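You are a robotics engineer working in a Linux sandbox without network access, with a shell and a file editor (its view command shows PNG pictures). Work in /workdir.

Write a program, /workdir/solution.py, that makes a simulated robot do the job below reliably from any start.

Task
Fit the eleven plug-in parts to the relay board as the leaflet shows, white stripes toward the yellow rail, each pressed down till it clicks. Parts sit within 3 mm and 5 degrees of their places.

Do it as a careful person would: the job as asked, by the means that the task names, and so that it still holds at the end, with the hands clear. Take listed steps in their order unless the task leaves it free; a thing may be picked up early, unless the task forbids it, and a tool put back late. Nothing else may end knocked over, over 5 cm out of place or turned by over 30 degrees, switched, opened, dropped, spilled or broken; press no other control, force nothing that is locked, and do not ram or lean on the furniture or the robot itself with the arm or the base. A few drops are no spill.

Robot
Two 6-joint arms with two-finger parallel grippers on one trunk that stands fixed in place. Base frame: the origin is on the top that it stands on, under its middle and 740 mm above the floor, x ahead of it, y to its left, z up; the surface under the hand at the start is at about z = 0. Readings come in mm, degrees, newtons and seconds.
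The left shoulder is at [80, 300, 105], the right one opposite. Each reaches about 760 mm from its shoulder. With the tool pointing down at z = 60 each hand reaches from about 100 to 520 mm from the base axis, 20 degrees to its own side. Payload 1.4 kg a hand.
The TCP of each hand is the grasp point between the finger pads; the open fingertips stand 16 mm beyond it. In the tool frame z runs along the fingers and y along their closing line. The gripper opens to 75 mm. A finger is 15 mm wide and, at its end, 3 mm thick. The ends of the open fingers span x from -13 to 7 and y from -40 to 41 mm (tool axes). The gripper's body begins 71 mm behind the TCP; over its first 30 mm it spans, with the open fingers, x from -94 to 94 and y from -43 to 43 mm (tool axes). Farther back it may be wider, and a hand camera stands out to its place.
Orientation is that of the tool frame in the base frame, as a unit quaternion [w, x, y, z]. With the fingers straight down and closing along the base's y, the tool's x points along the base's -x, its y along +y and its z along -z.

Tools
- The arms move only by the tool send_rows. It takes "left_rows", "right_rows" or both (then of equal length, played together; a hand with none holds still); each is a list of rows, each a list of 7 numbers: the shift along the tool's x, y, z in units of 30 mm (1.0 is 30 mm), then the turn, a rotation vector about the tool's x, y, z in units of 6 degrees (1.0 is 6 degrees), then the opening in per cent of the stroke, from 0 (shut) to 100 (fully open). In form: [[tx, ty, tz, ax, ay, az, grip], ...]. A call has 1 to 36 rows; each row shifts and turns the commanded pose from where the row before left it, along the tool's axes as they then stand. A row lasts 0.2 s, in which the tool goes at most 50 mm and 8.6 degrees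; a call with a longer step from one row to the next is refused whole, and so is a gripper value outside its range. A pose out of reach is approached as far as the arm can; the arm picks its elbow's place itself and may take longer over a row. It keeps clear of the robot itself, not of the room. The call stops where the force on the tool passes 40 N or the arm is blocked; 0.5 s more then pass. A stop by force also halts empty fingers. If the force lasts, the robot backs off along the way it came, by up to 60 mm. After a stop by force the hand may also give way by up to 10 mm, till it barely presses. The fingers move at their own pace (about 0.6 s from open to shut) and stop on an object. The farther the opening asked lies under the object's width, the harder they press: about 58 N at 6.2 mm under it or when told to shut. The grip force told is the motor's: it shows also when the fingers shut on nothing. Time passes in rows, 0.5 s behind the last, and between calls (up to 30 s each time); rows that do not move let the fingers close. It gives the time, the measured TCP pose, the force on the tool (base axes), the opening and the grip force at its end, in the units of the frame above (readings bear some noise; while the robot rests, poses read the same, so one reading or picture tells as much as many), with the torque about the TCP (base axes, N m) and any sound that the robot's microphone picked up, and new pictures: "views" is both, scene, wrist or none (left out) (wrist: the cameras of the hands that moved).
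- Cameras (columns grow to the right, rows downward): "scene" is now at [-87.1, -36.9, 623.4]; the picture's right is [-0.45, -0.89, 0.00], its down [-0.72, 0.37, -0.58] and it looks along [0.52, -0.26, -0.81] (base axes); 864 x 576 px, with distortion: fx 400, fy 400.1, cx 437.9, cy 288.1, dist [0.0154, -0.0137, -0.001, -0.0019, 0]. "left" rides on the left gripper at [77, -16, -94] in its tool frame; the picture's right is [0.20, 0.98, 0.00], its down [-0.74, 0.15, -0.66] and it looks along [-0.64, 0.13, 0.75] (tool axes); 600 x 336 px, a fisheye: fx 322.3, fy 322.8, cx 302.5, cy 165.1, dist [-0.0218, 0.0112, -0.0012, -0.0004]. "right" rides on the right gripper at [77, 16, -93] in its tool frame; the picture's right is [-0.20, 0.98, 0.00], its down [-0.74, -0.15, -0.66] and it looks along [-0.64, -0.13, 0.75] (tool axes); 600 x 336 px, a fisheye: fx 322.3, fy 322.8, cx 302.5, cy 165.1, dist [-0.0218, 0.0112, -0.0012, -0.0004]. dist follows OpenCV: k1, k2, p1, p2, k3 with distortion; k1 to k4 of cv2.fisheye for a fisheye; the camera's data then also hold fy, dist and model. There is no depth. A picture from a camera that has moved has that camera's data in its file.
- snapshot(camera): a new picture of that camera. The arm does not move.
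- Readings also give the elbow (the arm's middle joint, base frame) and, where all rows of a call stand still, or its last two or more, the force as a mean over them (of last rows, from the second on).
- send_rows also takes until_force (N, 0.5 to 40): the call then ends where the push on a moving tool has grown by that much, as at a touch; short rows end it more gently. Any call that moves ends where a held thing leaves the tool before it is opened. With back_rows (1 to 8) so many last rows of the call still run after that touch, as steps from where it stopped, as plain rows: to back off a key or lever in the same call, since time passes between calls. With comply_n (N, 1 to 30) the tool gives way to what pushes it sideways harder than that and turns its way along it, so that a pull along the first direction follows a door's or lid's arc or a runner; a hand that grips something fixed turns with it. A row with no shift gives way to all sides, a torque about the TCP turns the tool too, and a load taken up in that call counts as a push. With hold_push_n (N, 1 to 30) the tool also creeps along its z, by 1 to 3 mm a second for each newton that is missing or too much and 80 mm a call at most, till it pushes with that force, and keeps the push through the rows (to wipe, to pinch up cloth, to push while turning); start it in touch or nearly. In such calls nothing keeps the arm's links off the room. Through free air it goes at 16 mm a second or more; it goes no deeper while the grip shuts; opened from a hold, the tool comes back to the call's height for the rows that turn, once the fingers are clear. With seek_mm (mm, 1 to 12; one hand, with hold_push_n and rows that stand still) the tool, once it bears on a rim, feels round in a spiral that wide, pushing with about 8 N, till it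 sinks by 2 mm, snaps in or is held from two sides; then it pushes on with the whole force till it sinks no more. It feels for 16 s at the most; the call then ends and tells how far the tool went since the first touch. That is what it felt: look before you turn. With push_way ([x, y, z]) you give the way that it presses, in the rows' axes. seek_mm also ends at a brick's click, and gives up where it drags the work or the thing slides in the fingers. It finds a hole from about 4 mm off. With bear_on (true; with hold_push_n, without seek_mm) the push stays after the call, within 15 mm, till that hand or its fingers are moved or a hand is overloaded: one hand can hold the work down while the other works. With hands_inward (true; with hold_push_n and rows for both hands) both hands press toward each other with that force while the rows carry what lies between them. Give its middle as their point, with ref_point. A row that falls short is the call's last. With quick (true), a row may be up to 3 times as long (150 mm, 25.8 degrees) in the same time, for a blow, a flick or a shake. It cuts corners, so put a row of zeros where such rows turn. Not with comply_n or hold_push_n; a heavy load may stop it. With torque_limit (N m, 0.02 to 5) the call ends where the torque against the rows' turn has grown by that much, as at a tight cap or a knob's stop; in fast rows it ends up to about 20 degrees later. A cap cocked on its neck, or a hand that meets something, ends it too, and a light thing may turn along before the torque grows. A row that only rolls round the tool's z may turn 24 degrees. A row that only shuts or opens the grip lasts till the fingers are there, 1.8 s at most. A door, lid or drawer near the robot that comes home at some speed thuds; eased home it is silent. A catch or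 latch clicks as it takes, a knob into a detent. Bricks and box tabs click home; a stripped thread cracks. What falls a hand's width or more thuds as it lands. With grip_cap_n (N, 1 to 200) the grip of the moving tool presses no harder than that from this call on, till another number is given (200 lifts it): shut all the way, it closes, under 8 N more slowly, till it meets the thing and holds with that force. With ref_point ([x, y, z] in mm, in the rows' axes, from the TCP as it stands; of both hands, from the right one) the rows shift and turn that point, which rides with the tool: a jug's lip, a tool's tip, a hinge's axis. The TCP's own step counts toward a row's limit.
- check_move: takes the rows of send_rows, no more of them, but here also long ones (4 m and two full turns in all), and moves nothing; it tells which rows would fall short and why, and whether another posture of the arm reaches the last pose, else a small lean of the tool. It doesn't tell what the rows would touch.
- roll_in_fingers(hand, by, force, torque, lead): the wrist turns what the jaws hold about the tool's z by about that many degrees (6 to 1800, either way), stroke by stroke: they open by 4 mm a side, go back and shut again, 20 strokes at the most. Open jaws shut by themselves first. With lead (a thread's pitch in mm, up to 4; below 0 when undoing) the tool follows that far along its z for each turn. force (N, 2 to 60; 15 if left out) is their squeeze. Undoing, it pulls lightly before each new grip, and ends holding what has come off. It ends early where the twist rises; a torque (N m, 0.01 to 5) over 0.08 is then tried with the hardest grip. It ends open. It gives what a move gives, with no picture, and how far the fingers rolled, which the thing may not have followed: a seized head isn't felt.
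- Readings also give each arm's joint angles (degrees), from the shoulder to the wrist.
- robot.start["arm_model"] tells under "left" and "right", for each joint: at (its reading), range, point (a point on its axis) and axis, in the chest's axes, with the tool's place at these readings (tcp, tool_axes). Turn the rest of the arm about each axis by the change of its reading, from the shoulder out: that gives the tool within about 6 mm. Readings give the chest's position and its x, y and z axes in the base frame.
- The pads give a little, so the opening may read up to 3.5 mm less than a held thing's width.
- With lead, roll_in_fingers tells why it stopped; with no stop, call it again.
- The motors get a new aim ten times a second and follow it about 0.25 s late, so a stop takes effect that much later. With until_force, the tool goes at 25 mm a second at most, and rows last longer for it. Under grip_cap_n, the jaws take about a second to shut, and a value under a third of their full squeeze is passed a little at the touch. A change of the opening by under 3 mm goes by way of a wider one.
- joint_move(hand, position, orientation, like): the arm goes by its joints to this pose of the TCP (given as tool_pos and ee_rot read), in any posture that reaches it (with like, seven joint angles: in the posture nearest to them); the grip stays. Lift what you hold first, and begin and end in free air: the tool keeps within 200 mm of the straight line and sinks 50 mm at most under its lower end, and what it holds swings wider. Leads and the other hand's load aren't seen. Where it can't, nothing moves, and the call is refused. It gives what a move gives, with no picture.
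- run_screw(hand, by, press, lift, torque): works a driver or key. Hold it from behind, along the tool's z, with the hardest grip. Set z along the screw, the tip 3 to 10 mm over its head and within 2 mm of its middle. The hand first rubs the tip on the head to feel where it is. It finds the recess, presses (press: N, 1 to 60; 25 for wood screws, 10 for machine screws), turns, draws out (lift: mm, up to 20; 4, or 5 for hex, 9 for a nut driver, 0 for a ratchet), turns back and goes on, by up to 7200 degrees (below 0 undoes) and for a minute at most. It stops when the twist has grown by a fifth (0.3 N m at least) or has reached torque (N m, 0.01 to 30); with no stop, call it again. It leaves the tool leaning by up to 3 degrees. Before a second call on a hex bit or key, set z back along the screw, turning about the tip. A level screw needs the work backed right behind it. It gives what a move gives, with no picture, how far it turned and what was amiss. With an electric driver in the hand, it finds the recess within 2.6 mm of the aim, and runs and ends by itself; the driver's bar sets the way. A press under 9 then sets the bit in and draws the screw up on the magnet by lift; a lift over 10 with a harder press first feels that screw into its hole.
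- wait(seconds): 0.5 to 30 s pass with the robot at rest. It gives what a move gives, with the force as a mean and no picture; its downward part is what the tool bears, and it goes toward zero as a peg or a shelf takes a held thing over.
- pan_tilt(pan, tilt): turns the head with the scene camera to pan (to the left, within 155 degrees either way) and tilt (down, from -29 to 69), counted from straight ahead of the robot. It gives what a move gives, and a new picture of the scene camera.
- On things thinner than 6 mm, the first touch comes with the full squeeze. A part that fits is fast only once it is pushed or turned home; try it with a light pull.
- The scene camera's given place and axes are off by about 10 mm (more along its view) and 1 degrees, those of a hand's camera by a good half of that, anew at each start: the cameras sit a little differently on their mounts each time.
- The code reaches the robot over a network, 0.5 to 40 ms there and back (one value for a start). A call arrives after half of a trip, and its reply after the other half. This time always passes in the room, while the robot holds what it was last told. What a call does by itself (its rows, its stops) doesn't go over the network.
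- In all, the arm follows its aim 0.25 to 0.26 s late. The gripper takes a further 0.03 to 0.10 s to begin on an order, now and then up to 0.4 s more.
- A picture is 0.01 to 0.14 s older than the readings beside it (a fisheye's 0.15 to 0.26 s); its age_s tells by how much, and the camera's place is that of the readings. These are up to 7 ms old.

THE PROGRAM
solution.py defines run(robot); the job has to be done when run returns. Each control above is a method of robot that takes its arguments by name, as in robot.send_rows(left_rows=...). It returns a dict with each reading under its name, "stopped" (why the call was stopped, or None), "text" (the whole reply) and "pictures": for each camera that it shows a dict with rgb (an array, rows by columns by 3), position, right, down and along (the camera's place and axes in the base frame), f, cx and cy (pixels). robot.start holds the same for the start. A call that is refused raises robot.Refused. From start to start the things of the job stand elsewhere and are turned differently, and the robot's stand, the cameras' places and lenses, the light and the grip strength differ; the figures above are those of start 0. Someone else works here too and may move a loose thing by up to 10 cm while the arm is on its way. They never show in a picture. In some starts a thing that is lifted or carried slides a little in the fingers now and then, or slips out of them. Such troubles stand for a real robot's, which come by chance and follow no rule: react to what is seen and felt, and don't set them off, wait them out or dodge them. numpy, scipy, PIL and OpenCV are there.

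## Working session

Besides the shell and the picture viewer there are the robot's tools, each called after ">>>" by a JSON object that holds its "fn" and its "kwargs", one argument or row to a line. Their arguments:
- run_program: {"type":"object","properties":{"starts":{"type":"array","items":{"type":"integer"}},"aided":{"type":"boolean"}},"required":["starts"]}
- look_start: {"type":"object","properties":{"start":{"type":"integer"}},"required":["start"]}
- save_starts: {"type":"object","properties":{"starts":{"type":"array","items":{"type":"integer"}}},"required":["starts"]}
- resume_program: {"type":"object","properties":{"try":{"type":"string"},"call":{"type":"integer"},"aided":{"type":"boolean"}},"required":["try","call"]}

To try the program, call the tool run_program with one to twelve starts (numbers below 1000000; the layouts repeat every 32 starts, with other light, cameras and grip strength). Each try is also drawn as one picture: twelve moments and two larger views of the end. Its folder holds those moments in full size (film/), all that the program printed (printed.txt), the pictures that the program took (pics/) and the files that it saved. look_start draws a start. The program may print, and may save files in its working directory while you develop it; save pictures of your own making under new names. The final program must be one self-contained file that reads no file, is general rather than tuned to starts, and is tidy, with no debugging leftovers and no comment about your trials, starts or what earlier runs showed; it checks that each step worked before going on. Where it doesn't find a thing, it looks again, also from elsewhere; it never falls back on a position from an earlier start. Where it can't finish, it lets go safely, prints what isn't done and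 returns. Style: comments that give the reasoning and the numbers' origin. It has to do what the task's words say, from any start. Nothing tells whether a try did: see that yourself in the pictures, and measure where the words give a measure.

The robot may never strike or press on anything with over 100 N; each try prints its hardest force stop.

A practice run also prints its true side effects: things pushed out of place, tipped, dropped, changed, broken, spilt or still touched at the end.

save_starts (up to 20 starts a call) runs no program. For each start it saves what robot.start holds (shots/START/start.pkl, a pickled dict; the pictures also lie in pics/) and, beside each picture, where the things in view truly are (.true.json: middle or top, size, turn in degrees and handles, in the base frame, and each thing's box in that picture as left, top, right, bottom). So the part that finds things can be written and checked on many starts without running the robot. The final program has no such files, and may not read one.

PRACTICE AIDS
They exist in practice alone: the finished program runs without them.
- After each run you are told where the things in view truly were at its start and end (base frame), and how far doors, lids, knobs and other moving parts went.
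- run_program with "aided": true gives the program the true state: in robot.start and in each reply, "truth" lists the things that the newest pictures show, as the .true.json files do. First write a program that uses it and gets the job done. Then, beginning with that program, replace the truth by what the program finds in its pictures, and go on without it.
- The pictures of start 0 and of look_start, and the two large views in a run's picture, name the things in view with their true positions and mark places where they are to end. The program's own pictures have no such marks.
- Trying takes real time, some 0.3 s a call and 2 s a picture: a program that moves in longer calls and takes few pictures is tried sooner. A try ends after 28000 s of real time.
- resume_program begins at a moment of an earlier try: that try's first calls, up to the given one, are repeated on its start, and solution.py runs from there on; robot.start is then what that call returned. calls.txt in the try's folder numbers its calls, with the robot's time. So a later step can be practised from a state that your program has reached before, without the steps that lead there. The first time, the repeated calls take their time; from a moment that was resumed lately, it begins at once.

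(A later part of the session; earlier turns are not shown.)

```bash
cd /workdir; cat src/40_arm.py src/70_grasp.py
```

```text
# ---------------------------------------------------------------------------- the arms
# A posture is six angles: heading, shoulder, elbow, wrist pitch, wrist yaw (0 is straight)
# and roll. The lengths are those of robot.start["arm_model"], the same for both arms.

BASES = {"left": np.array([60.0, 300.0, 0.0]), "right": np.array([60.0, -300.0, 0.0])}
SHOULDER_OUT, SHOULDER_UP = 20.4, 104.7
UPPER_ARM, FOREARM, CROOK, WRIST_LINK = 264.0, 251.9, 13.77, 73.65
WRIST_TO_TCP = np.array([44.0, 0.0, 166.4])
# The joints' ranges. The elbow keeps 15 degrees (4.5 mm of reach) from straight, where the
# force reckoned from the motors runs wild and would stop the arm.
JOINT_LOW = np.array([-148.0, -88.0, CROOK + 15, -88.0, -88.0, -118.0])
JOINT_HIGH = np.array([148.0, 118.0, 175.0, 88.0, 88.0, 118.0])
STROKE = 75.0
# The motors act as springs of this many N m per radian (measured against a seated part).
JOINT_SPRINGS = np.array([80, 80, 80, 10, 10, 10])
# How far a joint truly stands from its reading: an offset (degrees), a give under gravity
# (degrees per N m) and a play (degrees). These are measured values for this type of arm, and
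# their spreads; the offsets have to be found anew each time.
USUAL_ERRORS = np.array([[0] * 6, [0, 0.02, 0, 0.35, 0, 0], [-0.11, 0, 0, -0.04, -0.06, -0.08]])
ERROR_SPREADS = np.array([[2.5] * 6, [1e-3, 0.05, 0.1, 0.2, 0.25, 1e-3], [0.05] * 6])
# The hand cameras as drawn: place, and the picture's right and line of sight, in tool axes.
MOUNTS = {"left": ((77.45, -16.2, -93.8), (0.2026, 0.9793, -0.0004), (-0.6432, 0.1334, 0.754)),
          "right": ((77.42, 16.09, -93.74), (-0.2029, 0.9792, 0.0), (-0.643, -0.1332, 0.7542))}
# Raised (the left) and turned aside (the right), an arm leaves the bench free for the other
# and for the head to see.
PARKED = {"left": np.array([-10, -20, 65, 15, 0, 0.0]), "right": np.array([-105, -5, 95, 60, 0, 0.0])}


def drawn_mount(hand):
    place, right, along = MOUNTS[hand]
    axes = np.array([right, np.cross(along, right), along]).T
    return pose(Rotation.from_matrix(axes).as_matrix(), place)


def arm_plane(heading):
    """Outward and leftward unit vectors for headings in radians, given as a column."""
    zero = np.zeros_like(heading)
    return (np.concatenate([np.cos(heading), np.sin(heading), zero], -1),
            np.concatenate([-np.sin(heading), np.cos(heading), zero], -1))


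def chain(hand, postures):
    """Tool poses, a point on each joint's axis, and these axes, for any array of postures."""
    heading, shoulder, elbow, pitch, yaw, roll = np.moveaxis(np.radians(postures)[..., None], -2, 0)
    out, left = arm_plane(heading)

    def way(lean):
        return out * np.sin(lean) + UP * np.cos(lean)

    lean = shoulder + elbow + pitch
    links = [BASES[hand] + 0 * out, SHOULDER_OUT * out + SHOULDER_UP * UP, UPPER_ARM * way(shoulder),
             FOREARM * way(shoulder + elbow - np.radians(CROOK)), WRIST_LINK * way(lean), 0 * out]
    joints = np.cumsum(np.stack(links, -2), -2)
    across, z = way(lean + np.pi / 2), way(lean) * np.cos(yaw) - left * np.sin(yaw)
    x = across * np.cos(roll) + np.cross(z, across) * np.sin(roll)
    tools = np.tile(np.eye(4), (*x.shape[:-1], 1, 1))
    tools[..., :3, :3] = np.stack([x, np.cross(z, x), z], -1)
    tools[..., :3, 3] = joints[..., 5, :] + tools[..., :3, :3] @ WRIST_TO_TCP
    return tools, joints, np.stack([UP + 0 * out, left, left, left, across, z], -2)


def solve_chain(hand, tools):
    """The postures that give these tool poses; out of reach the elbow comes out below its range."""
    x, z = tools[..., :3, 0], tools[..., :3, 2]
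    wrist = tools[..., :3, 3] - tools[..., :3, :3] @ WRIST_TO_TCP - BASES[hand]
    heading = np.arctan2(wrist[..., 1], wrist[..., 0])
    out, left = arm_plane(heading[..., None])
    yaw = np.arcsin(np.clip(-(z * left).sum(-1), -1, 1))
    lean = np.arctan2((z * out).sum(-1), z[..., 2]) % (2 * np.pi)
    across = out * np.cos(lean)[..., None] - UP * np.sin(lean)[..., None]
    roll = np.arctan2((x * np.cross(z, across)).sum(-1), (x * across).sum(-1))
    far = (wrist * out).sum(-1) - SHOULDER_OUT - WRIST_LINK * np.sin(lean)
    high = wrist[..., 2] - SHOULDER_UP - WRIST_LINK * np.cos(lean)
    cosine = (far ** 2 + high ** 2 - UPPER_ARM ** 2 - FOREARM ** 2) / (2 * UPPER_ARM * FOREARM)
    bend = np.arccos(np.clip(cosine, -1, 1))
    shoulder = np.arctan2(far, high) - np.arctan2(FOREARM * np.sin(bend),
                                                  UPPER_ARM + FOREARM * np.cos(bend))
    elbow = bend + np.radians(CROOK) - np.maximum(cosine - 1, 0)
    return np.degrees(np.stack([heading, shoulder, elbow, lean - shoulder - elbow, yaw, roll], -1))


def gravity_torques(hand, postures):
    """Rough joint torques in N m, from masses of 1.3, 1, 0.5 and 0.9 kg along the arm."""
    tools, joints, axes = chain(hand, postures)
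    gripper = joints[..., 5, :] + 56 * tools[..., :3, 2]
    torques = np.zeros(np.shape(postures))
    for place, mass, carried_by in ((joints[..., 2, :], 1.3, 2), (joints[..., 3, :], 1.0, 3),
                                    (joints[..., 4, :], 0.5, 4), (gripper, 0.9, 6)):
        moments = np.cross(place[..., None, :] - joints, -0.00981 * mass * UP)
        torques[..., :carried_by] += (moments * axes).sum(-1)[..., :carried_by]
    return torques


class Arm:
    """One arm. Its methods take and give true poses over a level bench: the readings corrected
    by `errors`, and by `stand`, which is how the robot stands against the bench."""

    ROW_SHIFT, ROW_TURN = 40.0, 7.5     # under the 50 mm and 8.6 degrees that a row may have

    def __init__(self, robot, hand):
        self.robot, self.hand = robot, hand
        self.errors, self.stand = USUAL_ERRORS, np.eye(4)
        self.play, self.read, self.strained, self.refusals, self.sounds = np.zeros(6), None, None, [], ""
        self.take(robot.start)
        # The rows move the commanded pose, which the soft arm only follows.
        self.aim = self.reading
        self.opening, self.parked, self.load, self.halts = STROKE, False, None, 0

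    def take(self, reply):
        """Note a reply's readings. The TCP is told more finely than the angles, so it trims them."""
        mirror = -1 if self.hand == "left" else 1
        read = np.delete(reply[self.hand + "_joint angles"], 2) - [0, 0, 0, 0, 90, 0]
        read *= [mirror, 1, 1, 1, mirror, mirror]
        tool, joints, axes = chain(self.hand, read)
        levers = np.radians(np.cross(axes, tool[:3, 3] - joints)).T
        miss = reply[self.hand + "_tool_pos"] - tool[:3, 3]
        read += levers.T @ np.linalg.solve(levers @ levers.T + 4 * np.eye(3), miss)
        if self.read is not None:
            self.play = np.clip(self.play + (read - self.read) / 0.15, -1, 1)
        self.read, self.reading, self.reply = read, chain(self.hand, read)[0], reply
        self.width = reply[self.hand + "_width"]
        self.force = np.array(reply[self.hand + "_ft_force"])
        self.sounds += reply.get("heard") or ""

    def causes(self, read):
        """What each row of `errors` is multiplied by at these readings."""
        ones = np.ones(np.shape(read))
        return np.stack([ones, gravity_torques(self.hand, read), ones * self.play], -2)

    def chain(self, postures):
        tools, joints, axes = chain(self.hand, postures)
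        return self.stand @ tools, apply(self.stand, joints), axes @ self.stand[:3, :3].T

    def postures_for(self, tools):
        return solve_chain(self.hand, inverse(self.stand) @ tools)

    def readings_for(self, postures):
        rough = postures - self.errors[0]
        return postures - (self.errors * self.causes(rough)).sum(-2)

    @property
    def base(self):
        return apply(self.stand, BASES[self.hand])

    @property
    def posture(self):
        return self.read + (self.errors * self.causes(self.read)).sum(0)

    @property
    def tool(self):
        return self.chain(self.posture)[0]

    @property
    def has_clicked(self):
        """A catch was heard to take, and not to let go since."""
        return self.sounds.rfind("snap") > self.sounds.rfind("pop")

    def spare(self, postures):
        """Degrees that are left to the nearest end of a joint's range."""
        read = postures - self.errors[0]
        return np.minimum(read - JOINT_LOW, JOINT_HIGH - read).min(-1)

    def send(self, postures, opening=None, rest=0, anew=False, **options):
        """One row to each posture, then `rest` still rows. True if all of them were played. The
        command keeps its lead over the arm, unless it starts `anew` from where the arm is."""
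        if self.strained is not None:
            self.relax()
        self.opening = self.opening if opening is None else float(np.clip(opening, 0, STROKE))
        return self.play_rows([self.posture, *postures], rest, anew, **options)

    def play_rows(self, postures, rest, anew=False, **options):
        tools = list(chain(self.hand, self.readings_for(np.array(postures)))[0])
        if anew:
            lead = twist_between(tools[0], self.aim, tools[0][:3, 3])
            count = int(max(np.linalg.norm(lead[:3]) / self.ROW_SHIFT,
                            np.degrees(np.linalg.norm(lead[3:])) / self.ROW_TURN)) + 1
            tools[:0] = [twisted(tools[0], share * lead, tools[0][:3, 3])
                         for share in np.arange(count, 0, -1) / count]
        steps = [inverse(before) @ after for before, after in zip(tools, tools[1:])] + [np.eye(4)] * rest
        for first in range(0, len(steps), 36):
            rows = [[*step[:3, 3] / 30, *np.degrees(rotvec_of(step[:3, :3])) / 6, 100 * self.opening / STROKE]
                    for step in steps[first:first + 36]]
            before = self.read
            self.take(self.robot.send_rows(**{self.hand + "_rows": np.array(rows).tolist()}, **options))
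            self.aim = functools.reduce(np.matmul, steps[first:first + 36], self.aim)
            shortfall = [text for key, text in self.reply.items() if "out of reach" in key]
            if "would meet" in str(shortfall):
                self.note_refusal(np.array(postures))
            hard = any(words in (self.reply["stopped"] or "") for words in ("passed its limit", "blocked"))
            self.halts = self.halts + 1 if hard or shortfall and np.abs(self.read - before).max() < 0.5 else 0
            if self.halts > 6:
                raise Stuck(f"the {self.hand} arm cannot move")
            if self.reply["stopped"] or shortfall:
                self.aim = self.reading
                return False
        return True

    def note_refusal(self, postures):
        """The robot would not go on through these postures, as it came too near to itself."""
        ahead = postures[min(np.linalg.norm(postures - self.posture, axis=1).argmin() + 1, len(postures) - 1)]
        self.refusals.append((ahead, max(own_gaps(self, ahead[None], self.width)[0], 0) + 4))

    def bear(self, tools, forces, point=(0, 0, 0), rest=1):
        """Press with these forces, a row or more each, at a point of the tool held in these poses:
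        each joint is sent past its place by as much as makes its spring give the torque."""
        tools = np.array(tools)
        postures = self.postures_for(tools)
        aims = postures + self.strain(postures, np.array(forces), (tools @ [*point, 1])[:, :3])
        aims = np.clip(aims, JOINT_LOW + self.errors[0], JOINT_HIGH + self.errors[0])
        stations = [self.posture if self.strained is None else self.strained, *aims]
        done = self.play_rows(stations[:1] + self.through(stations), rest)
        self.strained = aims[-1] if done else None
        if not done:
            self.reset_aim()

    def strain(self, postures, forces, points):
        """The degrees by which the joints' springs are wound up to give forces at these points."""
        _, joints, axes = self.chain(postures)
        levers = np.cross(axes, points[..., None, :] - joints) / 1000
        return np.degrees((levers * forces[..., None, :]).sum(-1) / JOINT_SPRINGS)

    def reset_aim(self):
        """A press that was cut short leaves the command far from the arm, and not known exactly.
        A move by the joints sets it outright."""
        with contextlib.suppress(self.robot.Refused):
            place, turned, angles = (self.reply[self.hand + key] for key in ("_tool_pos", "_ee_rot", "_joint angles"))
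            self.take(self.robot.joint_move(hand=self.hand, position=place, orientation=turned, like=angles))

    def relax(self):
        """Take the command back to where the arm is, so that it presses no more."""
        self.strained = None
        self.play_rows([self.posture], 0, anew=True)

    def through(self, stations):
        return [posture for a, b in zip(stations, stations[1:])
                for posture in self.paced(lambda s, a=a, b=b: a + s * (b - a))]

    def paced(self, path, longest=ROW_SHIFT):
        """The fewest postures along path(0..1) whose steps each fit into a row."""
        for count in itertools.count(1):
            postures = path(np.linspace(0, 1, count + 1)[:, None])
            tools = chain(self.hand, postures)[0]
            shifts = np.linalg.norm(np.diff(tools[:, :3, 3], axis=0), axis=1)
            cosines = ((tools[1:, :3, :3] * tools[:-1, :3, :3]).sum((1, 2)) - 1) / 2
            if shifts.max() <= longest and cosines.min() >= np.cos(np.radians(self.ROW_TURN)):
                return list(postures[1:])

    def swing(self, stations, **options):
        """Go by the joints through these postures."""
        arrived = self.send(self.through([self.posture, *stations]), anew=True, **options)
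        # On average the arm ends at its command, which shows where that truly is.
        pivot = self.aim[:3, 3]
        self.aim = twisted(self.aim, 0.25 * twist_between(self.aim, self.reading, pivot), pivot)
        return arrived

    def come_to_rest(self):
        """A hand's picture is up to 0.26 s older than the readings, and a long swing sways on."""
        for _ in range(4):
            before = self.reading
            self.take(self.robot.wait(seconds=0.5))
            if np.linalg.norm((self.reading - before)[:3, 3]) < 3:
                break

    def slide(self, target, longest=ROW_SHIFT, **options):
        """Go to a tool pose in a straight line."""
        start = self.tool
        twist = twist_between(start, target, start[:3, 3])

        def line(shares):
            tools = np.array([twisted(start, share * twist, start[:3, 3]) for share in shares])
            return self.postures_for(tools)

        return self.send(self.paced(line, longest), **options)

    def settle(self, target, within):
        """The soft joints stop a little short; add what is missing till it is small."""
        for _ in range(4):
            miss = twist_between(self.tool, target, target[:3, 3])
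            if np.linalg.norm(miss * [1, 1, 1, 50, 50, 50]) < within:
                break
            self.slide(target, rest=1)

# ---------------------------------------------------------------------- choosing a grasp

# How far the fingers lean from a part's upright, about their closing line. Close over the bench
# the hand can lean 38 degrees toward its heel, and 53 toward its camera if the fingertips are
# 19 mm up. So only one lean lets it stand a thin part up.
STANDING_UP = -52.5
LEANS = [*range(-180, -60, 15), *range(-60, 61, 5), *range(75, 180, 15), STANDING_UP]


def sides_of(kind):
    """The pairs of faces that the fingers can close on: heading of the faces, their middle, the
    width across them, their length, and their lowest and highest z."""
    solids = [points for material, points in kind.shape.solids if material == kind.colour]
    body = solids[0] if kind.striped else np.vstack(solids)
    (wide, deep, _), heights = np.ptp(body, axis=0), (body[:, 2].min(), body[:, 2].max())
    sides = [(heading, np.zeros(3), *((wide, deep) if heading % 180 else (deep, wide)), heights)
             for heading in (0, 90, 180, 270)]
    if kind.name == "buzzer":
        # Its can is round: the pads meet it along a line, from any side.
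        can = solids[1]
        sides += [(heading, can.mean(0) * [1, 1, 0], np.ptp(can[:, 0]), 8, (heights[1], can[:, 2].max()))
                  for heading in range(0, 360, 30)]
    return sides


class Grasps:
    """All grasps on a kind of part: the tool's poses in the part's frame, the widths held, and
    costs that rise as the pads get less to hold. `seating` ones stay above a socket's rim."""

    def __init__(self, kind):
        rim = next(seat_of(name, kind)[1] for name in PARTS if PARTS[name] == kind.name)
        entries = [entry for side in sides_of(kind) for lean in LEANS for entry in self.on_side(side, lean, rim)]
        self.frames, self.widths, self.costs, self.seating = (np.array(column) for column in zip(*entries))

    @staticmethod
    def on_side(side, lean, rim):
        """For one lean, the best place of the fingertips under each set of limits."""
        heading, middle, width, length, (bottom, top) = side
        on_can = middle.any()
        if on_can and (abs(lean) > 50 or lean % 10):
            return
        axes = about_y(lean) @ np.diag([-1.0, 1, -1])
        face, tips = (np.array(list(itertools.product(np.arange(-half, half + 0.1, step), [0], heights)))
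                      for half, step, heights in ((length / 2 - 0.5, 1.0, np.arange(bottom + 0.5, top, 1.0)),
                                                  (length / 2 // 1 + 3, 1.0, np.arange(bottom - 2, top, 0.75))))
        x, _, z = np.moveaxis((face - tips[:, None]) @ axes, -1, 0)
        # The pad is 14 mm wide and is counted from 1 to 26 mm behind the fingertip.
        covered = (x > -8) & (x < 6) & (z < -1) & (z > -26)
        area = covered.sum(1)
        merit = np.minimum(area, 240) + 0.1 * area - 14 * np.abs(covered @ face[:, 0]) / np.maximum(area, 1)
        outline = tips[:, None] + np.array([(5.6, 0, 0), (-6.6, 0, 0), (-29.6, 0, -29)]) @ axes.T
        lowest, farthest = outline[..., 2].min(1), (-np.sign(lean) * outline[..., 0]).max(1)
        above_rim = lowest > max(rim + 1.5, bottom + 1 if on_can else 0)
        standing, lying = lowest > 2, farthest < length / 2 - (0.5 if length < 10 else 2)
        shallow = np.where(covered, z, 0).min(1) > -10
        limits = [above_rim] * (abs(lean) <= 60) + [standing & shallow] * (abs(lean) <= 60 and lean % 10 == 0)
        if abs(lean) >= 30 and not on_can:
            limits += [above_rim & lying] * (abs(lean) <= 60) + [lying] * (lean % 15 == 0)
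        if lean == STANDING_UP:
            limits = [lying & (tips[:, 2] > 18.5)]
        for best in {np.argmax(np.where(limit, merit, -999)) for limit in limits}:
            if area[best] >= 36 and merit[best] > 10:
                frame = pose(about_z(heading), middle) @ pose(axes, tips[best] - FINGERTIP * axes[:, 2])
                yield frame, width, 12 / np.sqrt(area[best]), above_rim[best] and abs(lean) <= 60


def hold_costs(room, tools, widths, play, steepest=0.3):
    """For tool poses of any array shape, the cost of holding a part there with the fingers
    `play` mm off each side; infinite where the arm cannot get there or something is in the way."""
    arm = room.arm
    postures = arm.postures_for(tools)
    spare = arm.spare(postures)
    costs = np.full(spare.shape, np.inf)
    possible = (spare > 3) & (tools[..., 2, 2] < -steepest)
    possible[possible] = (carried(tools[possible], room.palm)[..., 2] - room.palm[:, 3]).min(1) > room.PALM_MARGIN
    widths = np.broadcast_to(widths, spare.shape)
    for width in np.unique(widths[possible]):
        chosen = possible & (widths == width)
        found = room.gaps(postures[chosen], width + 2 * play, most=12)
        own = own_gaps(arm, postures[chosen], width + 2 * play)
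        # The last block is the bench, which the fingertips may graze.
        gap = np.minimum(found[:, :-1].min(1), (own - 1) / 3)
        costs[chosen] = np.where((gap > 0.2) & (found[:, -1] > 0.1), 2.5 / (np.maximum(gap, 0) + 1), np.inf)
    # The arm is surer with its joints off their ends and its fingers near upright.
    return costs + 0.08 * np.maximum(15 - spare, 0) + 1.5 * (1 + tools[..., 2, 2])


def push_costs(arm, tools, seats):
    """To press a part home (with 17 N or so) the command goes far past the arm. The robot lets
    it do that only as far as the arm itself could go."""
    postures = arm.postures_for(tools)
    aims = postures + arm.strain(postures, -17 * UP, seats[:, :3, 3])
    return np.clip(-0.08 * own_gaps(arm, aims, 20), 0, 4) + np.clip(-0.3 * arm.spare(aims), 0, 4)


grasps_on = functools.cache(Grasps)


def way_out(room, tool, opening, load=None, distance=40):
    """The end of the freest straight way from a tool pose, or None. Empty fingers leave a part
    sideways to their closing line; a load goes straight up where the arm can do that."""
    back, up = -tool[:3, 2], UP if load else unit(UP - tool[:3, 1] * tool[2, 1])
    found = []
    for rank, way in enumerate((up, unit(up + back), back)):
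        line = np.array([shifted(tool, step * way) for step in np.linspace(0, distance, 9)])
        postures = room.arm.postures_for(line)
        free = room.clearance(postures, opening, load and load.spheres, most=4)
        if room.arm.spare(postures).min() > 1.5 and free[1:].min() > min(free[0], 1) - 0.5:
            found.append((free[1:].mean() - rank * (1 if load else 0.1), rank, line[-1]))
    return max(found)[2] if found else None


def squared_up(in_tool, grasp):
    """Closing, the pads turn a part's faces square to them and bring it to their middle."""
    across, point = in_tool[:3, :3] @ grasp[:3, 1], apply(in_tool @ grasp, (0, 0, 8))
    return twisted(in_tool, np.r_[0, -point[1], 0, rotvec_of(turn_between(across, [0, 1, 0]))], point)


class Load:
    """A part in a hand: its pose in the tool frame, and the width at which it is held."""

    def __init__(self, kind, in_tool, width):
        self.kind, self.in_tool, self.width = kind, in_tool, width

    @property
    def spheres(self):
        return shape_spheres(self.kind.shape, self.in_tool)

    def body(self, tool):
        return self.kind.shape, tool @ self.in_tool
```

```bash
cd /workdir; cat src/60_cell.py src/64_inventory.py
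```

```text
# --------------------------------------------------------------------- the work place

def attitude(pitch, tilt, spin):
    """Tool axes at heading 0: fingers pitched outward, tilted sideways, and spun about themselves."""
    return about_y(-pitch) @ about_x(tilt) @ np.diag([-1.0, 1, -1]) @ about_z(spin)


ATTITUDES = np.array([attitude(*angles) for angles in itertools.product(
    range(-30, 76, 15), range(-45, 46, 15), range(-110, 111, 22))])
LEANING = np.array([attitude(pitch, 0, spin) for pitch in (-42, -20, 0, 25, 45) for spin in (-90, 0, 90)])
BENCH_GRID = np.stack(np.meshgrid(np.arange(-100, 950, 10.0), np.arange(-1100, 800, 10.0), 0.0,
                                  indexing="ij"), -1)[:, :, 0]


def arm_blocks(arm, posture):
    tool, joints, _ = arm.chain(posture)
    return ([post(*arm.base[:2], 48, 165), Block(tool, (-94, -62, -100), (5, 62, 16), 3),
             rod(joints[5], apply(tool, (-44, 0, -100)), 42),
             rod(apply(tool, (-20, 0, -125)), apply(tool, palm_spheres(arm.hand)[-1, :3]), 22)]
            + [rod(joints[i], joints[i + 1], 48) for i in (1, 2, 3)])


class Cell:
    """The robot together with what it has seen of its work place."""

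    # No part stands higher than this (a relay is 38 mm tall); the hands travel above it.
    PART_HEIGHT = 40.0

    def __init__(self, robot):
        self.robot = robot
        self.arms = {hand: Arm(robot, hand) for hand in BASES}
        self.survey = Survey(self.arms)
        self.tints, self.bare = {}, np.zeros(BENCH_GRID.shape[:2], bool)
        self.board = self.leaflet = self.wall = None
        self.clear_now, self.seen_unclearly, self.calibrated = self.bare, False, set()
        self.kitting, self.spots, self.parts, self.fitted = [], [], [], {}

    # ---- pictures

    def develop(self, data, arm=None):
        """A camera's data as a picture with a calibrated pose and balanced colours."""
        picture = Picture(data, arm)
        self.survey.place(picture)
        if self.tints.get(picture.camera) is None:
            # The strip between the arms' bases is bench; the scene camera then shows the rest.
            x, y = BENCH_GRID[..., 0], BENCH_GRID[..., 1]
            bench = self.bare if arm else (x > 85) & (x < 330) & (np.abs(y) < 260)
            self.tints[picture.camera] = picture.bench_tint(BENCH_GRID[bench])
        tint = self.tints[picture.camera]
        picture.balance(log_chroma(BENCH_COLOUR) if tint is None else tint)
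        if not arm:
            pixels = picture.project(BENCH_GRID)
            picture.bare = picture.shows(pixels) & (likeness(picture.sample(picture.rgb, pixels), "bench") > 0.5)
            self.bare |= picture.bare
        return picture

    def snap(self, arm):
        """A picture of a hand's camera. Each sight of the board improves the calibration."""
        arm.come_to_rest()
        picture = self.develop(self.robot.snapshot(camera=arm.hand)["pictures"][arm.hand], arm)
        corners = apply(self.board.pose, BOARD.corners)
        in_view = picture.shows(picture.project(corners)) & ((corners - picture.eye) @ picture.pose[:3, 2] > 0)
        if arm in self.calibrated and not arm.load and in_view.mean() > 0.25:
            fit = Fit([picture], BOARD, self.board.pose, stiffness(5, 1), (10, 7, 4, 2, 2), self.bodies([self.board]))
            if fit.share > 0.5 and fit.matched > 120:
                self.survey.add(picture, fit, self.board)
                self.survey.solve([picture], wary=True)
        return picture

    def overlook(self, point):
        """A picture of the scene camera, turned toward a point on the bench."""
        tilt = np.degrees(np.arctan2(620, np.hypot(*point[:2]) + 85))
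        reply = self.robot.pan_tilt(pan=float(heading_of(point)), tilt=float(min(tilt, 68)))
        return self.develop(reply["pictures"]["scene"])

    # ---- obstacles

    def obstacles(self, arm, without=(), alone=False):
        """Blocks for all that stands on the bench, the wall, and the rest of the robot. `alone`
        takes the other arm to be drawn back by then."""
        board, leaflet, doubt = self.board.pose, self.leaflet.pose, self.leaflet.doubt
        neck = twisted(np.eye(4), self.survey.stands["scene"], np.zeros(3))
        blocks = [post(*neck[:2, 3], 56, 60), post(*neck[:2, 3], 32, 130), rod(*apply(neck, [(0, 0, 96), (-178, 0, 600)]), 26),
                  *(Block(pose(each.stand[:3, :3], each.base), (-38, -102, -50), (38, 102, 20))
                    for each in self.arms.values()),
                  Block(board, (-1500, self.wall, -100), (1500, self.wall + 500, 1500), 12),
                  Block(leaflet @ CARD, (-210, 0, 0), (210, 12, 296), doubt),
                  Block(leaflet, (-210 - doubt, -96.5, -50), (210 + doubt, 96.5 + doubt, 3)),
                  Block(leaflet, (-100, 0, 0), (100, 96.5, 200), doubt)]
        sideways = np.array([1, 1, 0]) * self.board.doubt
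        blocks += [Block(board, low - sideways, high + sideways) for low, high in BOARD_LIMITS]
        blocks += [thing.block() for thing in (*self.kitting, *self.parts, *self.fitted.values(), *self.spots)
                   if thing not in without]
        for other in self.arms.values():
            if other is not arm:
                blocks += arm_blocks(other, PARKED[other.hand] if alone else other.posture)
        return blocks

    def bodies(self, without=()):
        return [thing.body for thing in (self.board, self.leaflet, *self.kitting, *self.parts, *self.fitted.values())
                if thing not in without]

    def ground(self, points):
        """Height of the flat surface under each point: bench, kitting block, plate or PCB."""
        heights = np.zeros(np.shape(points)[:-1])
        slabs = [(self.board.pose, (147, 90), 4), (self.board.pose, (125, 88), PCB_TOP)]
        for frame, half, top in slabs + [(block.pose, (85, 70), 12) for block in self.kitting]:
            local = np.abs((points[..., :2] - frame[:2, 3]) @ frame[:2, :2])
            heights = np.where((local[..., 0] < half[0]) & (local[..., 1] < half[1]), top, heights)
        return heights

    def room(self, arm, without=(), travel=False, alone=False):
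        return Room(arm, self.obstacles(arm, without, alone) + [flat_top(self.PART_HEIGHT if travel else 0)])

    def bare_places(self):
        """Free places on the bench where the hands can stand in the most attitudes: one for
        each arm, and two for both."""
        inner = cv2.erode(self.bare.astype(np.uint8), np.ones((7, 7))) > 0
        points = BENCH_GRID[::3, ::3][inner[::3, ::3]]
        blocks = self.obstacles(None, alone=True)
        free = gaps(blocks, points[:, None] + UP, np.zeros(1), 90).min(1)
        points, free = points[free > 40], free[free > 40]
        scopes = []
        for arm in self.arms.values():
            headings = np.array([about_z(heading_of(point - arm.base)) for point in points])
            tools = np.tile(np.eye(4), (len(points), len(LEANING), 1, 1))
            tools[..., :3, :3] = headings[:, None] @ LEANING
            tools[..., :3, 3] = points[:, None] + 14 * UP - 8 * tools[..., :3, 2]
            costs = hold_costs(self.room(arm, alone=True), tools, 30.0, 5)
            scopes.append((1 / costs).sum(1) * (1 + free / 90))
        places = []
        for scope in (*scopes, *[np.minimum(*scopes) + 0.1 * np.sqrt(np.prod(scopes, 0))] * 2):
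            scope = scope * np.all([np.linalg.norm(points - place, axis=1) > 80 for place in places] + [scope > 0], 0)
            if scope.any():
                places.append(points[scope.argmax()])
        return places

    # ---- moving

    def way_to(self, arm, posture, opening=None, alone=False):
        wide = arm.load.width if arm.load else max(arm.opening if opening is None else opening, arm.width)
        if arm.spare(posture) < 0 or own_gaps(arm, posture[None], wide)[0] < 0:
            return None
        room = self.room(arm, travel=True, alone=alone)
        return room.route(arm.posture, posture, wide, arm.load and arm.load.spheres)

    def can_go(self, arm, posture, opening=None):
        return self.way_to(arm, posture, opening, alone=True) is not None

    def go(self, arm, posture, opening=None):
        """Swing to a posture by a free way, and come to rest there."""
        for other in self.arms.values():
            if other is not arm and not other.parked:
                self.park(other)
        arm.parked = False
        for _ in range(3):
            way = self.way_to(arm, posture, opening)
            if way is None:
                raise Setback("no free way")
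            arrived = arm.swing(way, opening=opening, rest=1)
            self.check_grip(arm)
            if arrived:
                return
            if arm.reply["stopped"]:
                break
        raise Setback(f"the {arm.hand} arm did not arrive: {arm.reply['stopped']}")

    def check_grip(self, arm):
        """If the part has left the fingers, it is sought under them."""
        load = arm.load
        if load and (arm.width < min(4, load.width - 5) or "left the" in (arm.reply["stopped"] or "")):
            arm.load = None
            self.spots.append(Spot(load.kind.colour, arm.tool[:3, 3] * [1, 1, 0] + 12 * UP, 500))
            raise Setback(f"the {load.kind.name} has slipped out")

    def park(self, arm):
        way = self.room(arm, travel=True).route(arm.posture, PARKED[arm.hand], STROKE)
        if way is None or not arm.swing(way, opening=STROKE):
            raise Setback(f"the {arm.hand} arm cannot be drawn back")
        arm.parked = True

    def viewpoints(self, arm, point, distances, above=0.2):
        """Free postures in which the camera sees a point `above` (radians) the picture's middle,
        clear of the open fingers. Gives them with the unit vectors from the point to the camera,
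        and with a merit for a near and open view."""
        mount = self.survey.mount(arm.hand)
        sight = mount[:3, :3] @ [0, -np.sin(above), np.cos(above)]
        axes = about_z(heading_of(point - arm.base)) @ ATTITUDES
        tools = np.tile(np.eye(4), (len(distances), len(axes), 1, 1))
        tools[..., :3, :3] = axes
        for row, distance in zip(tools, distances):
            row[:, :3, 3] = point - axes @ (mount[:3, 3] + distance * sight)
        tools = tools.reshape(-1, 4, 4)
        postures, toward = arm.postures_for(tools), -tools[:, :3, :3] @ sight
        ranges = np.repeat(distances, len(axes))
        keep = np.flatnonzero((arm.spare(postures) > 7) & (toward[:, 2] > 0.3))
        # Close to the point the line of sight may graze things; it is less open then.
        blocks = [block for block in self.obstacles(arm, alone=True) if block.distance(point) > 2]
        lines = point + toward[keep, None] * np.linspace(20, 130, 12)[:, None]
        openness = gaps(blocks, lines, np.zeros(12), 15).min(1)
        free = (openness > 0) & (self.room(arm, travel=True, alone=True).clearance(postures[keep], STROKE) > 10)
        free &= own_gaps(arm, postures[keep], STROKE) > 16
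        keep = keep[free]
        return postures[keep], toward[keep], 4 * openness[free] - 0.4 * ranges[keep]

    # ---- calibration

    def find_fixtures(self, picture):
        """Board, leaflet and wall from a scene picture, as far as they show."""
        # A whole board scores 1.6 to 1.9 and a whole leaflet 1.4 to 1.8.
        if self.board is None:
            frame, score = find_pattern(picture, BOARD_PATTERN, np.array([350.0, -100]), 400,
                                        np.arange(-180, 180, 7.5))
            if score < 1.0:
                return
            self.board = Thing("board", BOARD, frame, doubt=15)
        fit = Fit([picture], BOARD, self.board.pose, stiffness(25, 2), (5, 4, 3, 2, 2))
        if fit.share > 0.4:
            self.survey.add(picture, fit, self.board)
            self.survey.solve([picture])
        yaws = heading_of(self.board.pose[:, 0]) + np.arange(-30, 31, 5)
        frame, score = find_pattern(picture, LEAFLET_PATTERN, apply(self.board.pose, (0, 270, 0)), 250, yaws)
        if score > 1.0:
            self.leaflet = Thing("leaflet", LEAFLET, frame, doubt=self.board.doubt + 8)
        if self.leaflet:
            # Where the wall's foot is hidden, take it to be right behind the leaflet.
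            behind = apply(inverse(self.board.pose) @ self.leaflet.pose, (0, 96.5, 0))[1]
            self.wall = wall_distance(picture, self.board.pose) or self.wall or behind

    def sight_fingers(self, picture):
        """The fingers' outline tells how the camera sits on its mount. True if it was found."""
        fit = fit_fingers(picture)
        if fit.share > 0.4:
            self.survey.add(picture, fit)
            self.survey.solve([picture])
        return fit.share > 0.4

    def sight_board(self, picture):
        """Fit the board in a hand's picture and add that to the survey; None if it fails."""
        others = self.bodies([self.board])
        prior = stiffness(20, 4)
        fit = Fit([picture], BOARD, self.board.pose, prior, (6, 4, 2, 2), others)
        if fit.share < 0.55:
            yaws = heading_of(self.board.pose[:, 0]) + np.arange(-12, 13, 4)
            frame, _ = find_pattern(picture, BOARD_PATTERN, self.board.pose[:3, 3], 70, yaws)
            again = Fit([picture], BOARD, frame, prior, (16, 12, 9, 6, 4, 3, 2, 2), others)
            fit = max(fit, again, key=lambda f: f.matched)
        if fit.share < 0.45 or fit.matched < 60:
            return None
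        self.survey.add(picture, fit, self.board)
        self.survey.solve([picture])
        return fit

    def calibrate(self, arm, count):
        """Look at the board in postures that differ as much as they can."""
        postures, toward, merit = self.viewpoints(arm, apply(self.board.pose, (0, 0, PCB_TOP + 10)), (220, 290), 0.1)
        merit = 100 * toward[:, 2] + merit / 2
        used, seen = np.empty((0, 6)), 0
        while seen < count and len(used) < min(count + 4, len(postures)):
            novelty = np.linalg.norm((postures[:, None] - used) * [2, 1, 1, 1, 1, 0.5], axis=2)
            posture = postures[np.argmax(merit + novelty.min(1, initial=200) * (seen > 0)
                                         - 1000 * (novelty < 15).any(1))]
            used = np.vstack([used, posture])
            if not self.can_go(arm, posture, STROKE):
                continue
            self.go(arm, posture, STROKE)
            picture = self.snap(arm)
            if len(used) <= 2:
                self.sight_fingers(picture)
            seen += self.sight_board(picture) is not None
        if seen < 2:
            raise Setback(f"the {arm.hand} hand's camera cannot make out the board")
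        return seen

# ------------------------------------------------------------- keeping track of the parts

class Inventory(Cell):
    """Finds the loose parts, and keeps what is known of them up to date."""

    def on_bench(self, points):
        """Whether points are in front of the wall, near the board, and within an arm's length."""
        x, y, _ = np.moveaxis(apply(inverse(self.board.pose), points), -1, 0)
        reach = np.min([np.linalg.norm(points - arm.base, axis=-1) for arm in self.arms.values()], 0)
        return (np.abs(x) < 620) & (y > -400) & (y < self.wall - 20) & (reach > 60) & (reach < 830)

    def unhidden(self, picture, point, without=()):
        """Whether a part at this point would show well."""
        if not in_good_view(picture, point, 25 if picture.fisheye else 15):
            return False
        distance, ray = np.linalg.norm(point - picture.eye), unit(point - picture.eye)
        fan = unit(point + 12 * np.vstack([axes_along(ray).T, -axes_along(ray).T]) - picture.eye)
        if (cast(picture.fingers, picture.eye, fan)[1] >= 0).any():
            return False
        line = point - ray * np.arange(20, distance - 100, 15)[:, None]
        arms = [arm for arm in self.arms.values() if arm.hand != picture.camera]
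        return (cast(self.bodies(without), picture.eye, ray[None])[0][0] > distance - 15
                and all(block.distance(line).min(initial=99) > 20
                        for arm in arms for block in arm_blocks(arm, arm.posture)))

    def notice(self, picture, held=(), sure=None):
        """Bring the spots and the parts (but for one that is `sure`) up to date where this
        picture shows the bench."""
        if picture.fisheye:
            for thing in (*self.kitting, self.leaflet):
                self.refit(picture, thing)
        for part in list(self.parts):
            if part is not sure and self.unhidden(picture, part.middle, [part]):
                rings = picture.project(part.middle + np.array([5, 10, 15])[:, None, None] * SIGHT_LINES[::6])
                if loose_likeness(picture.sample(picture.rgb, rings), part.kind.colour).mean() < 0.05:
                    self.parts.remove(part)
        found = [spot for spot in coloured_patches(picture, [*self.bodies(), *held], self.ground)
                 if self.on_bench(spot.middle)]
        # A known part's edge may show beside its model, the more so from far away.
        found = [spot for spot in found if not any(
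            part.kind.colour == spot.colour and np.linalg.norm(part.middle - spot.middle) < (16 if picture.fisheye else 35)
            for part in (*self.parts, *self.fitted.values()))]
        self.spots = [old for old in self.spots if not self.unhidden(picture, old.middle) and not any(
            new.colour == old.colour and np.linalg.norm(new.middle - old.middle) < 45 for new in found)]
        for spot in sorted(found, key=lambda spot: -spot.area):
            # A stripe can cut a part's patch in two.
            if not any(other.colour == spot.colour and np.linalg.norm(other.middle - spot.middle) < 26
                       for other in self.spots):
                self.spots.append(spot)

    def refit(self, picture, thing):
        """Set a kitting block or the leaflet right, as far as a hand's picture shows its edges."""
        if thing.block().distance(picture.eye) > 300:
            return
        if thing.shape is KITTING_BLOCK:
            self.seek_block(picture, thing, 110)
        reaches = (20, 14, 10, 6, 3, 2) if thing.doubt > 4 else (8, 5, 3, 2)
        fit = Fit([picture], thing.shape, thing.pose, thing.prior(thing.doubt, 0.3 * thing.doubt, 1, 0.3),
                  reaches, self.bodies([thing]))
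        if fit.share > 0.4 and fit.matched > 15:
            thing.pose = pose(about_z(heading_of(fit.pose[:, 0])), fit.pose[:3, 3] * [1, 1, 0])
            thing.doubt = max(0.5 * thing.doubt, 1.5 if thing.shape is KITTING_BLOCK else 4)

    def seek_block(self, picture, block, reach):
        """Move a kitting block to where the picture clearly suits it better. Gives the score
        there: 1.5 if all of the block shows."""
        place, yaw = block.pose[:2, 3], heading_of(block.pose[:, 0])
        here = lay_template(picture, BLOCK_PATTERN, place - 9, place + 9, [yaw], 3)[0].max()
        frame, score = find_pattern(picture, BLOCK_PATTERN, place, reach, yaw + np.arange(-90, 90, 7.5))
        if score > max(here + (0.1 if block.doubt > 4 else 0.4), 0.55):
            block.pose, block.doubt = frame, 10
        return score

    def look_round(self):
        """Draw the arms back and look over the whole bench with the head. Gives the kitting
        blocks that did not show well."""
        for arm in self.arms.values():
            if not arm.parked:
                self.park(arm)
        pictures = [self.overlook(apply(self.board.pose, (x, -60, 0))) for x in (0, -300, 300)]
        self.find_fixtures(pictures[0])
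        unclear = []
        for side, picture in zip((-1, 1), pictures[1:]):
            self.survey.place(picture)
            beside = self.board.pose @ pose(position=(300 * side, 0, 0))
            known = [block for block in self.kitting if np.linalg.norm(block.middle - beside[:3, 3]) < 300]
            block = known[0] if known else Thing("kitting block", KITTING_BLOCK, beside, doubt=10)
            score = self.seek_block(picture, block, 200)
            if score > 0.4 and not known:
                self.kitting.append(block)
            if 0.4 < score < 1.35 and block.doubt > 4:
                unclear.append(block)
        self.clear_now = np.any([picture.bare for picture in pictures], 0)
        for picture in pictures:
            self.notice(picture)
        return unclear

    def look_down(self, arm, point):
        """Take note of what a hand's camera sees round a point, from as steeply as it can."""
        postures, toward, merit = self.viewpoints(arm, point + 12 * UP, (220, 280), 0.2)
        for choice in np.argsort(-150 * toward[:, 2] - merit)[:5]:
            if self.can_go(arm, postures[choice], STROKE):
                self.go(arm, postures[choice], STROKE)
                picture = self.snap(arm)
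                self.notice(picture)
                return picture
        return None

    def nearest_arm(self, point):
        """The right arm, which has the board, takes all that it reaches as well as the left."""
        return min(self.arms.values(), key=lambda arm: np.linalg.norm(point - arm.base)
                   + (0 if arm is self.fitter else 90))

    @property
    def fitter(self):
        return min(self.arms.values(), key=lambda arm: np.linalg.norm(self.board.middle - arm.base))

    def inspect(self, spot, arm=None):
        """Look at a spot from two sides or more, till it is clear what lies there, and how."""
        arm, point = arm or self.nearest_arm(spot.middle), spot.middle
        kinds = [kind for kind in KINDS.values() if kind.colour == spot.colour]
        pictures, tried, best = [], np.empty((0, 3)), None
        for _ in range(6):
            postures, toward, merit = self.viewpoints(arm, point, (150, 185, 230, 280, 340), 0.25)
            if not len(postures):
                break
            novelty = np.linalg.norm(toward[:, None] - tried, axis=2).min(1, initial=2)
            merit += 70 * np.minimum(novelty, 1.1) - 60 * np.abs(toward[:, 2] - (0.75 if pictures else 0.95))
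            if best and best.kind.striped and best.stripe < 25:
                merit += 80 * toward @ best.pose[:3, 2]
            order = np.argsort(0.1 * np.abs(postures - arm.posture).max(1) - merit)[:8]
            choice = next((index for index in order if self.can_go(arm, postures[index], STROKE)), None)
            if choice is None:
                break
            tried = np.vstack([tried, toward[choice]])
            self.go(arm, postures[choice], STROKE)
            picture = self.snap(arm)
            self.notice(picture)
            near = [other.middle for other in self.spots
                    if other.colour == spot.colour and np.linalg.norm(other.middle - point) < 125]
            if near:
                seen_at = min(near, key=lambda middle: np.linalg.norm(middle - point))
                if np.linalg.norm(seen_at - point) > 30:
                    # It is not where it was, so the earlier pictures no longer hold.
                    pictures, tried, best = [], tried[:0], None
                point = point if best else seen_at
            elif len(tried) > 1 and not (best and best.filled > 0.5):
                break
            if not in_good_view(picture, point, 35):
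                continue
            pictures = pictures[-2:] + [picture]
            guesses = locate(kinds, pictures, point, self.bodies(), self.ground)
            best = guesses[0] if guesses else None
            if best and best.filled > 0.5:
                point = best.middle
            if best and len(pictures) > 1 and is_clear(guesses, len(tried)):
                return self.enter(best, pictures)
        self.seen_unclearly = not len(tried) or bool(best and best.filled > 0.5)
        self.forget_spots(spot.colour, point)
        return None

    def forget_spots(self, colour, point):
        self.spots = [spot for spot in self.spots
                      if spot.colour != colour or np.linalg.norm(spot.middle - point) > 28]

    def enter(self, guess, pictures):
        """Take a part into the list. It also serves the survey as a landmark."""
        part = Thing(guess.kind, guess.kind.shape, guess.start if guess.resting else guess.pose, guess.resting, 1.0)
        part.pose = guess.pose
        for picture in pictures:
            fit = Fit([picture], part.shape, part.pose, stiffness(3, 2), (6, 4, 3, 2, 2), self.bodies())
            if fit.share > 0.5:
                self.survey.add(picture, fit, part)
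        self.survey.solve(pictures)
        self.parts.append(part)
        self.forget_spots(guess.kind.colour, part.middle)
        self.notice(pictures[-1])
        return part


def is_clear(guesses, looks):
    """Whether the best guess fits well, shows its stripe, and has no rival. After more looks
    less is asked, as a part in a corner never shows whole."""
    best, patience = guesses[0], 0.06 * max(looks - 2, 0)

    def differs(guess):
        angle = angle_of(inverse(best.pose) @ guess.pose)
        if not best.kind.striped:
            angle = min(angle, angle_of(about_z(180) @ (inverse(best.pose) @ guess.pose)[:3, :3]))
        return guess.kind is not best.kind or angle > 20

    rival = max([guess.merit for guess in guesses if differs(guess)], default=0)
    return (best.filled > 0.72 - patience and best.fit.share > 0.5 - patience
            and rival < (0.94 + patience / 3) * best.merit
            and (best.stripe > 25 or not best.kind.striped or looks > 3))
```

```bash
cd /workdir; cat dev/lg.sh; cat dev/rec.py; dev/lg.sh 036_start74 | head -120
```

```text
#!/bin/bash
# brief log of a run: only what is out of the ordinary
for r in "$@"; do echo "#### $r"; grep -v "^  load.*True\|^  seated.*True\|^  recheck\|^  approach\|^look round\|^  set down\|^  File\|^    \|^$" /workdir/runs/$r/log.txt | awk '/^inspect/{ if ($0 ~ /None/) print; next} /^  picked/{ if ($0 ~ /rough/) print "  rough",$2,$3; else printf "%s","p"substr($3,1,1)" "; next} /^  push/{ if ($0 ~ /False/) print substr($0,1,110); next} /^== /{printf "\n%s c%s t%s ",$2,$4,$8; next} /^calib/{print substr($0,1,60);next} /^  dragged/{print substr($0,1,44);next} {print substr($0,1,170)}' | grep -v "^$"; done
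# ---- dev harness
import pickle, time, traceback, builtins, os, io
np.set_printoptions(precision=1,suppress=True,linewidth=200)
def log(*a):
    with open('log.txt','a') as f: builtins.print(*a,file=f)
K57=np.array([1,1,1,57.3,57.3,57.3])
class Rec:
    def __init__(s,robot): s.r=robot;s.start=robot.start;s.Refused=robot.Refused;s.n=0;s.truth=robot.start.get('truth');s.clock=0;s.npic=0;s.verbose=False
    def __getattr__(s,n):
        f=getattr(s.r,n)
        def g(**k):
            r=f(**k);s.n+=1;s.clock=r.get('clock',s.clock)
            with open('calls.pkl','ab') as fh:pickle.dump((s.n,n,k,{q:v for q,v in r.items() if q not in('pictures','truth')}),fh)
            if r.get('truth'):s.truth=r['truth']
            odd={q:v for q,v in r.items() if not q.startswith(('left','right','taken','stopped in','the right tool','the left tool','stops so','chest','head','clock','text','pictures','truth')) and v is not None}
            if odd and odd!={'heard':'snap'} and 'as much as was asked' not in str(odd):log('   !',s.n,{q:str(v)[15:95] if q=='stopped' else v for q,v in odd.items()})
            return r
        return g
_develop=Cell.develop
def develop(self,data,arm=None):
    p=_develop(self,data,arm);R=self.robot;R.npic+=1;p.no=R.npic;os.makedirs('p',exist_ok=True)
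    d=dict(raw=p.raw,camera=p.camera,told=p.told,pose=p.pose,size=p.size,fisheye=p.fisheye,focal=p.focal,centre=p.centre,distortion=p.distortion,width=arm.width if arm else 0,
        tint=self.tints.get(p.camera),truth=R.truth,call=R.n,board=self.board and self.board.pose,by=[f.name for f in traceback.extract_stack()[-5:-1]],
        things=[(t.kind if isinstance(t.kind,str) else t.kind.name,t.pose) for t in (*self.kitting,*self.parts,*self.fitted.values(),*[self.leaflet]*bool(self.leaflet))],**{k:getattr(p,k) for k in('read','causes','tool') if hasattr(p,k)})
    pickle.dump(d,open(f'p/{p.no}.pkl','wb'));return p
Cell.develop=develop
def note(p,*a):
    with open('notes.pkl','ab') as f:pickle.dump((p.no,p.pose,getattr(p,'tool',None),*a),f)
class Pk(pickle.Pickler):
    def persistent_id(s,o):
        if isinstance(o,Rec):return ('robot',)
        if isinstance(o,type) and globals().get(o.__name__) is o:return('g',o.__name__)
        if isinstance(o,Kind):return('kind',o.name)
        if isinstance(o,Shape):
            for n in('BOARD','LEAFLET','KITTING_BLOCK'):
                if globals()[n] is o:return('g',n)
            for k in KINDS.values():
                if k.shape is o:return('shape',k.name)
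def checkpoint(cell,**extra):
    R=cell.robot;Pk(open(f'state{R.n}.pkl','wb')).dump((cell,extra))
def restore(robot,path):
    class U(pickle.Unpickler):
        def persistent_load(s,i):return robot if i[0]=='robot' else globals()[i[1]] if i[0]=='g' else KINDS[i[1]] if i[0]=='kind' else KINDS[i[1]].shape
        def find_class(s,m,n):return ValueError if n=='Refused' else globals()[n] if n in globals() and not m.startswith(('numpy','collections','builtins')) else super().find_class(m,n)
    return U(open('/workdir/runs/'+path,'rb')).load()
def wrap(cls,name,after):
    old=getattr(cls,name)
    def new(self,*a,**k):
        try:r=old(self,*a,**k)
        except Setback as e:log(' X',self.robot.n,self.robot.npic,name,e,*GS[-1:]);raise
        after(self,r,*a,**k);return r
    setattr(cls,name,new)
def near_truth(self,kind,p):
    ts=[t for t in self.robot.truth or [] if kind.name.split()[-1] in t['name'] and np.linalg.norm(p-t['centre'])<30]
    return min(ts,key=lambda t:np.linalg.norm(p-t['centre'])) if ts else None
FAM=[(335,-300,-90),(335,-200,-90),(449.1,-187.4,-45),(378.3,-187.4,-45),(378.3,-116.7,-45),(378.3,-258.1,-45)]
def gauge(self):
    f=min(FAM,key=lambda f:np.linalg.norm(self.board.pose[:2,3]-f[:2]));return self.board.pose@inverse(pose(about_z(f[2]),(*f[:2],0)))
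def told(self,kind,T):
    T=inverse(gauge(self))@T;m=apply(T,kind.shape.middle);t=near_truth(self,kind,m)
    return f"{kind.name} {m} yaw {heading_of(T[:,0]):.0f} tilt {np.degrees(np.arccos(np.clip(T[2,2],-1,1))):.0f}"+(f" | true {t['name'][:9]} {t['centre']} {t['yaw']} {t['tilt']}" if t else '')
wrap(Cell,'calibrate',lambda s,r,a,n:log('calibrated',a.hand,r,'pic',s.robot.npic,np.round(s.survey.strains[-r:]),s.survey.stands[a.hand]*K57,a.errors[0]))
wrap(Inventory,'inspect',lambda s,r,sp,*a:log('inspect',s.robot.npic,sp.colour,sp.middle,'->',r and told(s,r.kind,r.pose)))
wrap(Hands,'recheck',lambda s,r,p,part:(log('  recheck',p.no,twist_between(part.pose,r,part.middle)*K57,GS[-1],told(s,part.kind,r)),note(p,'part',part.kind.name,r)))
wrap(Hands,'approach',lambda s,r,a,t:r>0 and log('  approach',s.robot.n,'short %.1f'%r,(a.tool-t)[:3,3]))
wrap(Hands,'pick',lambda s,r,a,part,g,w,rough=False:log('  picked',s.robot.n,a.hand,'rough'*rough,'width %.1f of %.1f'%(a.width,w),apply(g,(0,0,16)),g[:3,2]))
wrap(Hands,'drag',lambda s,r,a,part,t,sh:log('  dragged',s.robot.n,a.hand,sh,t[:3,2],t[:3,0],a.read))
wrap(Hands,'put_aside',lambda s,r,a,**k:log('  aside',s.robot.n,k,s.spots[-1].middle))
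wrap(Hands,'set_down',lambda s,r,a,f:log('  set down',s.robot.n))
wrap(Inventory,'look_round',lambda s,r:log('look round',s.robot.npic,*['%s(%d,%d)'%(q.colour[:3],*q.middle[:2]) for q in s.spots],len(s.kitting),len(r)))
_ph=Job.push_home
def push_home(self,arm,target):
    tr=[];ob=Arm.bear
    def bear(a,T,F,*x,**k):
        r=ob(a,T,F,*x,**k);tr.append('%s%.0f:%.1f'%('o'*(len(F)>1),-F[-1][2],a.tool[2,3]-target[2,3])+('!' if 'snap' in a.reply.get('heard','') else ''));return r
    Arm.bear=bear
    try:r=_ph(self,arm,target)
    finally:Arm.bear=ob
    log('  push',self.robot.n,arm.load.kind.name,r,*tr,'end',twist_between(target,arm.tool,(target@arm.load.in_tool)[:3,3])*K57,'F',arm.force,'z',target[:3,2]);return r
Job.push_home=push_home
_fit=Job.fit
def fit(self,name,kind):
    log('==',name,'call',self.robot.n,'pic',self.robot.npic,'t %.0f cpu %.0f'%(self.robot.clock,time.process_time()));checkpoint(self);_fit(self,name,kind)
Job.fit=fit
def print(*a):log('PRINT',*a)
_run=run
def run(robot):
    try:_run(Rec(robot))
    except Exception:log(traceback.format_exc());builtins.print('CRASH')
    log('== end cpu %.0f'%time.process_time())
_sl=Hands.sight_load
def sight_load(self,p,load):
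    b=load.in_tool;r=_sl(self,p,load);log('  load',p.no,r,twist_between(b,load.in_tool,np.array([0,0,8.]))*K57,*GS[-2:]);note(p,'load',load.kind.name,p.tool@load.in_tool);return r
Hands.sight_load=sight_load
GS=[]
_Gi=Guess.__init__
def Gi(s,*a,**k):
    _Gi(s,*a,**k)
    if len(a)>5:GS.append('%.2f/%.2f/%.0f'%(s.filled,s.fit.share,s.merit))
Guess.__init__=Gi

_ss=Job.shows_seated
def shows_seated(self,part,ps):
    r=_ss(self,part,ps);log('  seated',ps and ps[-1].no,part.kind.name,r,*GS[-2:]);return r
Job.shows_seated=shows_seated
_fh=Job.free_hands
def free_hands(self):
    import sys
    if sys.exc_info()[0] not in(None,Setback):log(traceback.format_exc())
    checkpoint(self);_fh(self)
Job.free_hands=free_hands
wrap(Hands,'show_load',lambda s,r,a:log('  shown',s.robot.n))
wrap(Job,'press_on',lambda s,r,a,part:log('  pressed on',s.robot.n,part.kind.name,a.has_clicked,a.sounds))
wrap(Job,'in_the_way',lambda s,r,*a:r and log('  in the way',s.robot.n,r.middle))
#### 036_start74
calibrated right 7 pic 13 [1. 4. 1. 2. 2. 3. 0.] [  1.8 -12.
BZ1 c34 t88 calibrated left 5 pic 22 [0. 1. 1. 1. 2.] [  7.3 -12.8  -4.5
pr 
U1 c93 t206    ! 110 {'stopped': '7 (right hand): the arm was blocked (hand on something outside); the commanded p'}
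  dragged 116 right [-56.3 -32.5   0. ] [ 0.
  rough 131 right
  aside 139 {'topple': False} [ 101.1 -133.7   10.8]
pr 
F1 c179 t403 pr pr    ! 240 {'stopped': '3 (right hand): the arm was blocked; the commanded pose is now the measured one'}
  pressed on 255 red fuse False 
PRINT setback at F1: the red fuse does not click in F1
 X 258 55 recheck the red fuse is not where it was 0.60/0.22/280
 X 258 55 pick the red fuse is not where it was 0.60/0.22/280
PRINT setback at F1: the red fuse is not where it was
pr PRINT setback at F1: the red fuse cannot go anywhere as it is held
  aside 281 {} [  53.3 -138.3   11.2]
pr pr 
F2 c337 t660   rough 356 right
  aside 362 {'topple': False} [  46.9 -145.6    4.1]
pr 
K1 c396 t800 pr 
K2 c437 t872 pr 
K3 c489 t972 pr 
K4 c526 t1026 pr 
X1 c560 t1067 pr 
X2 c588 t1107 pr 
X3 c637 t1197 pr PRINT all eleven parts are fitted
end c257 t 
```

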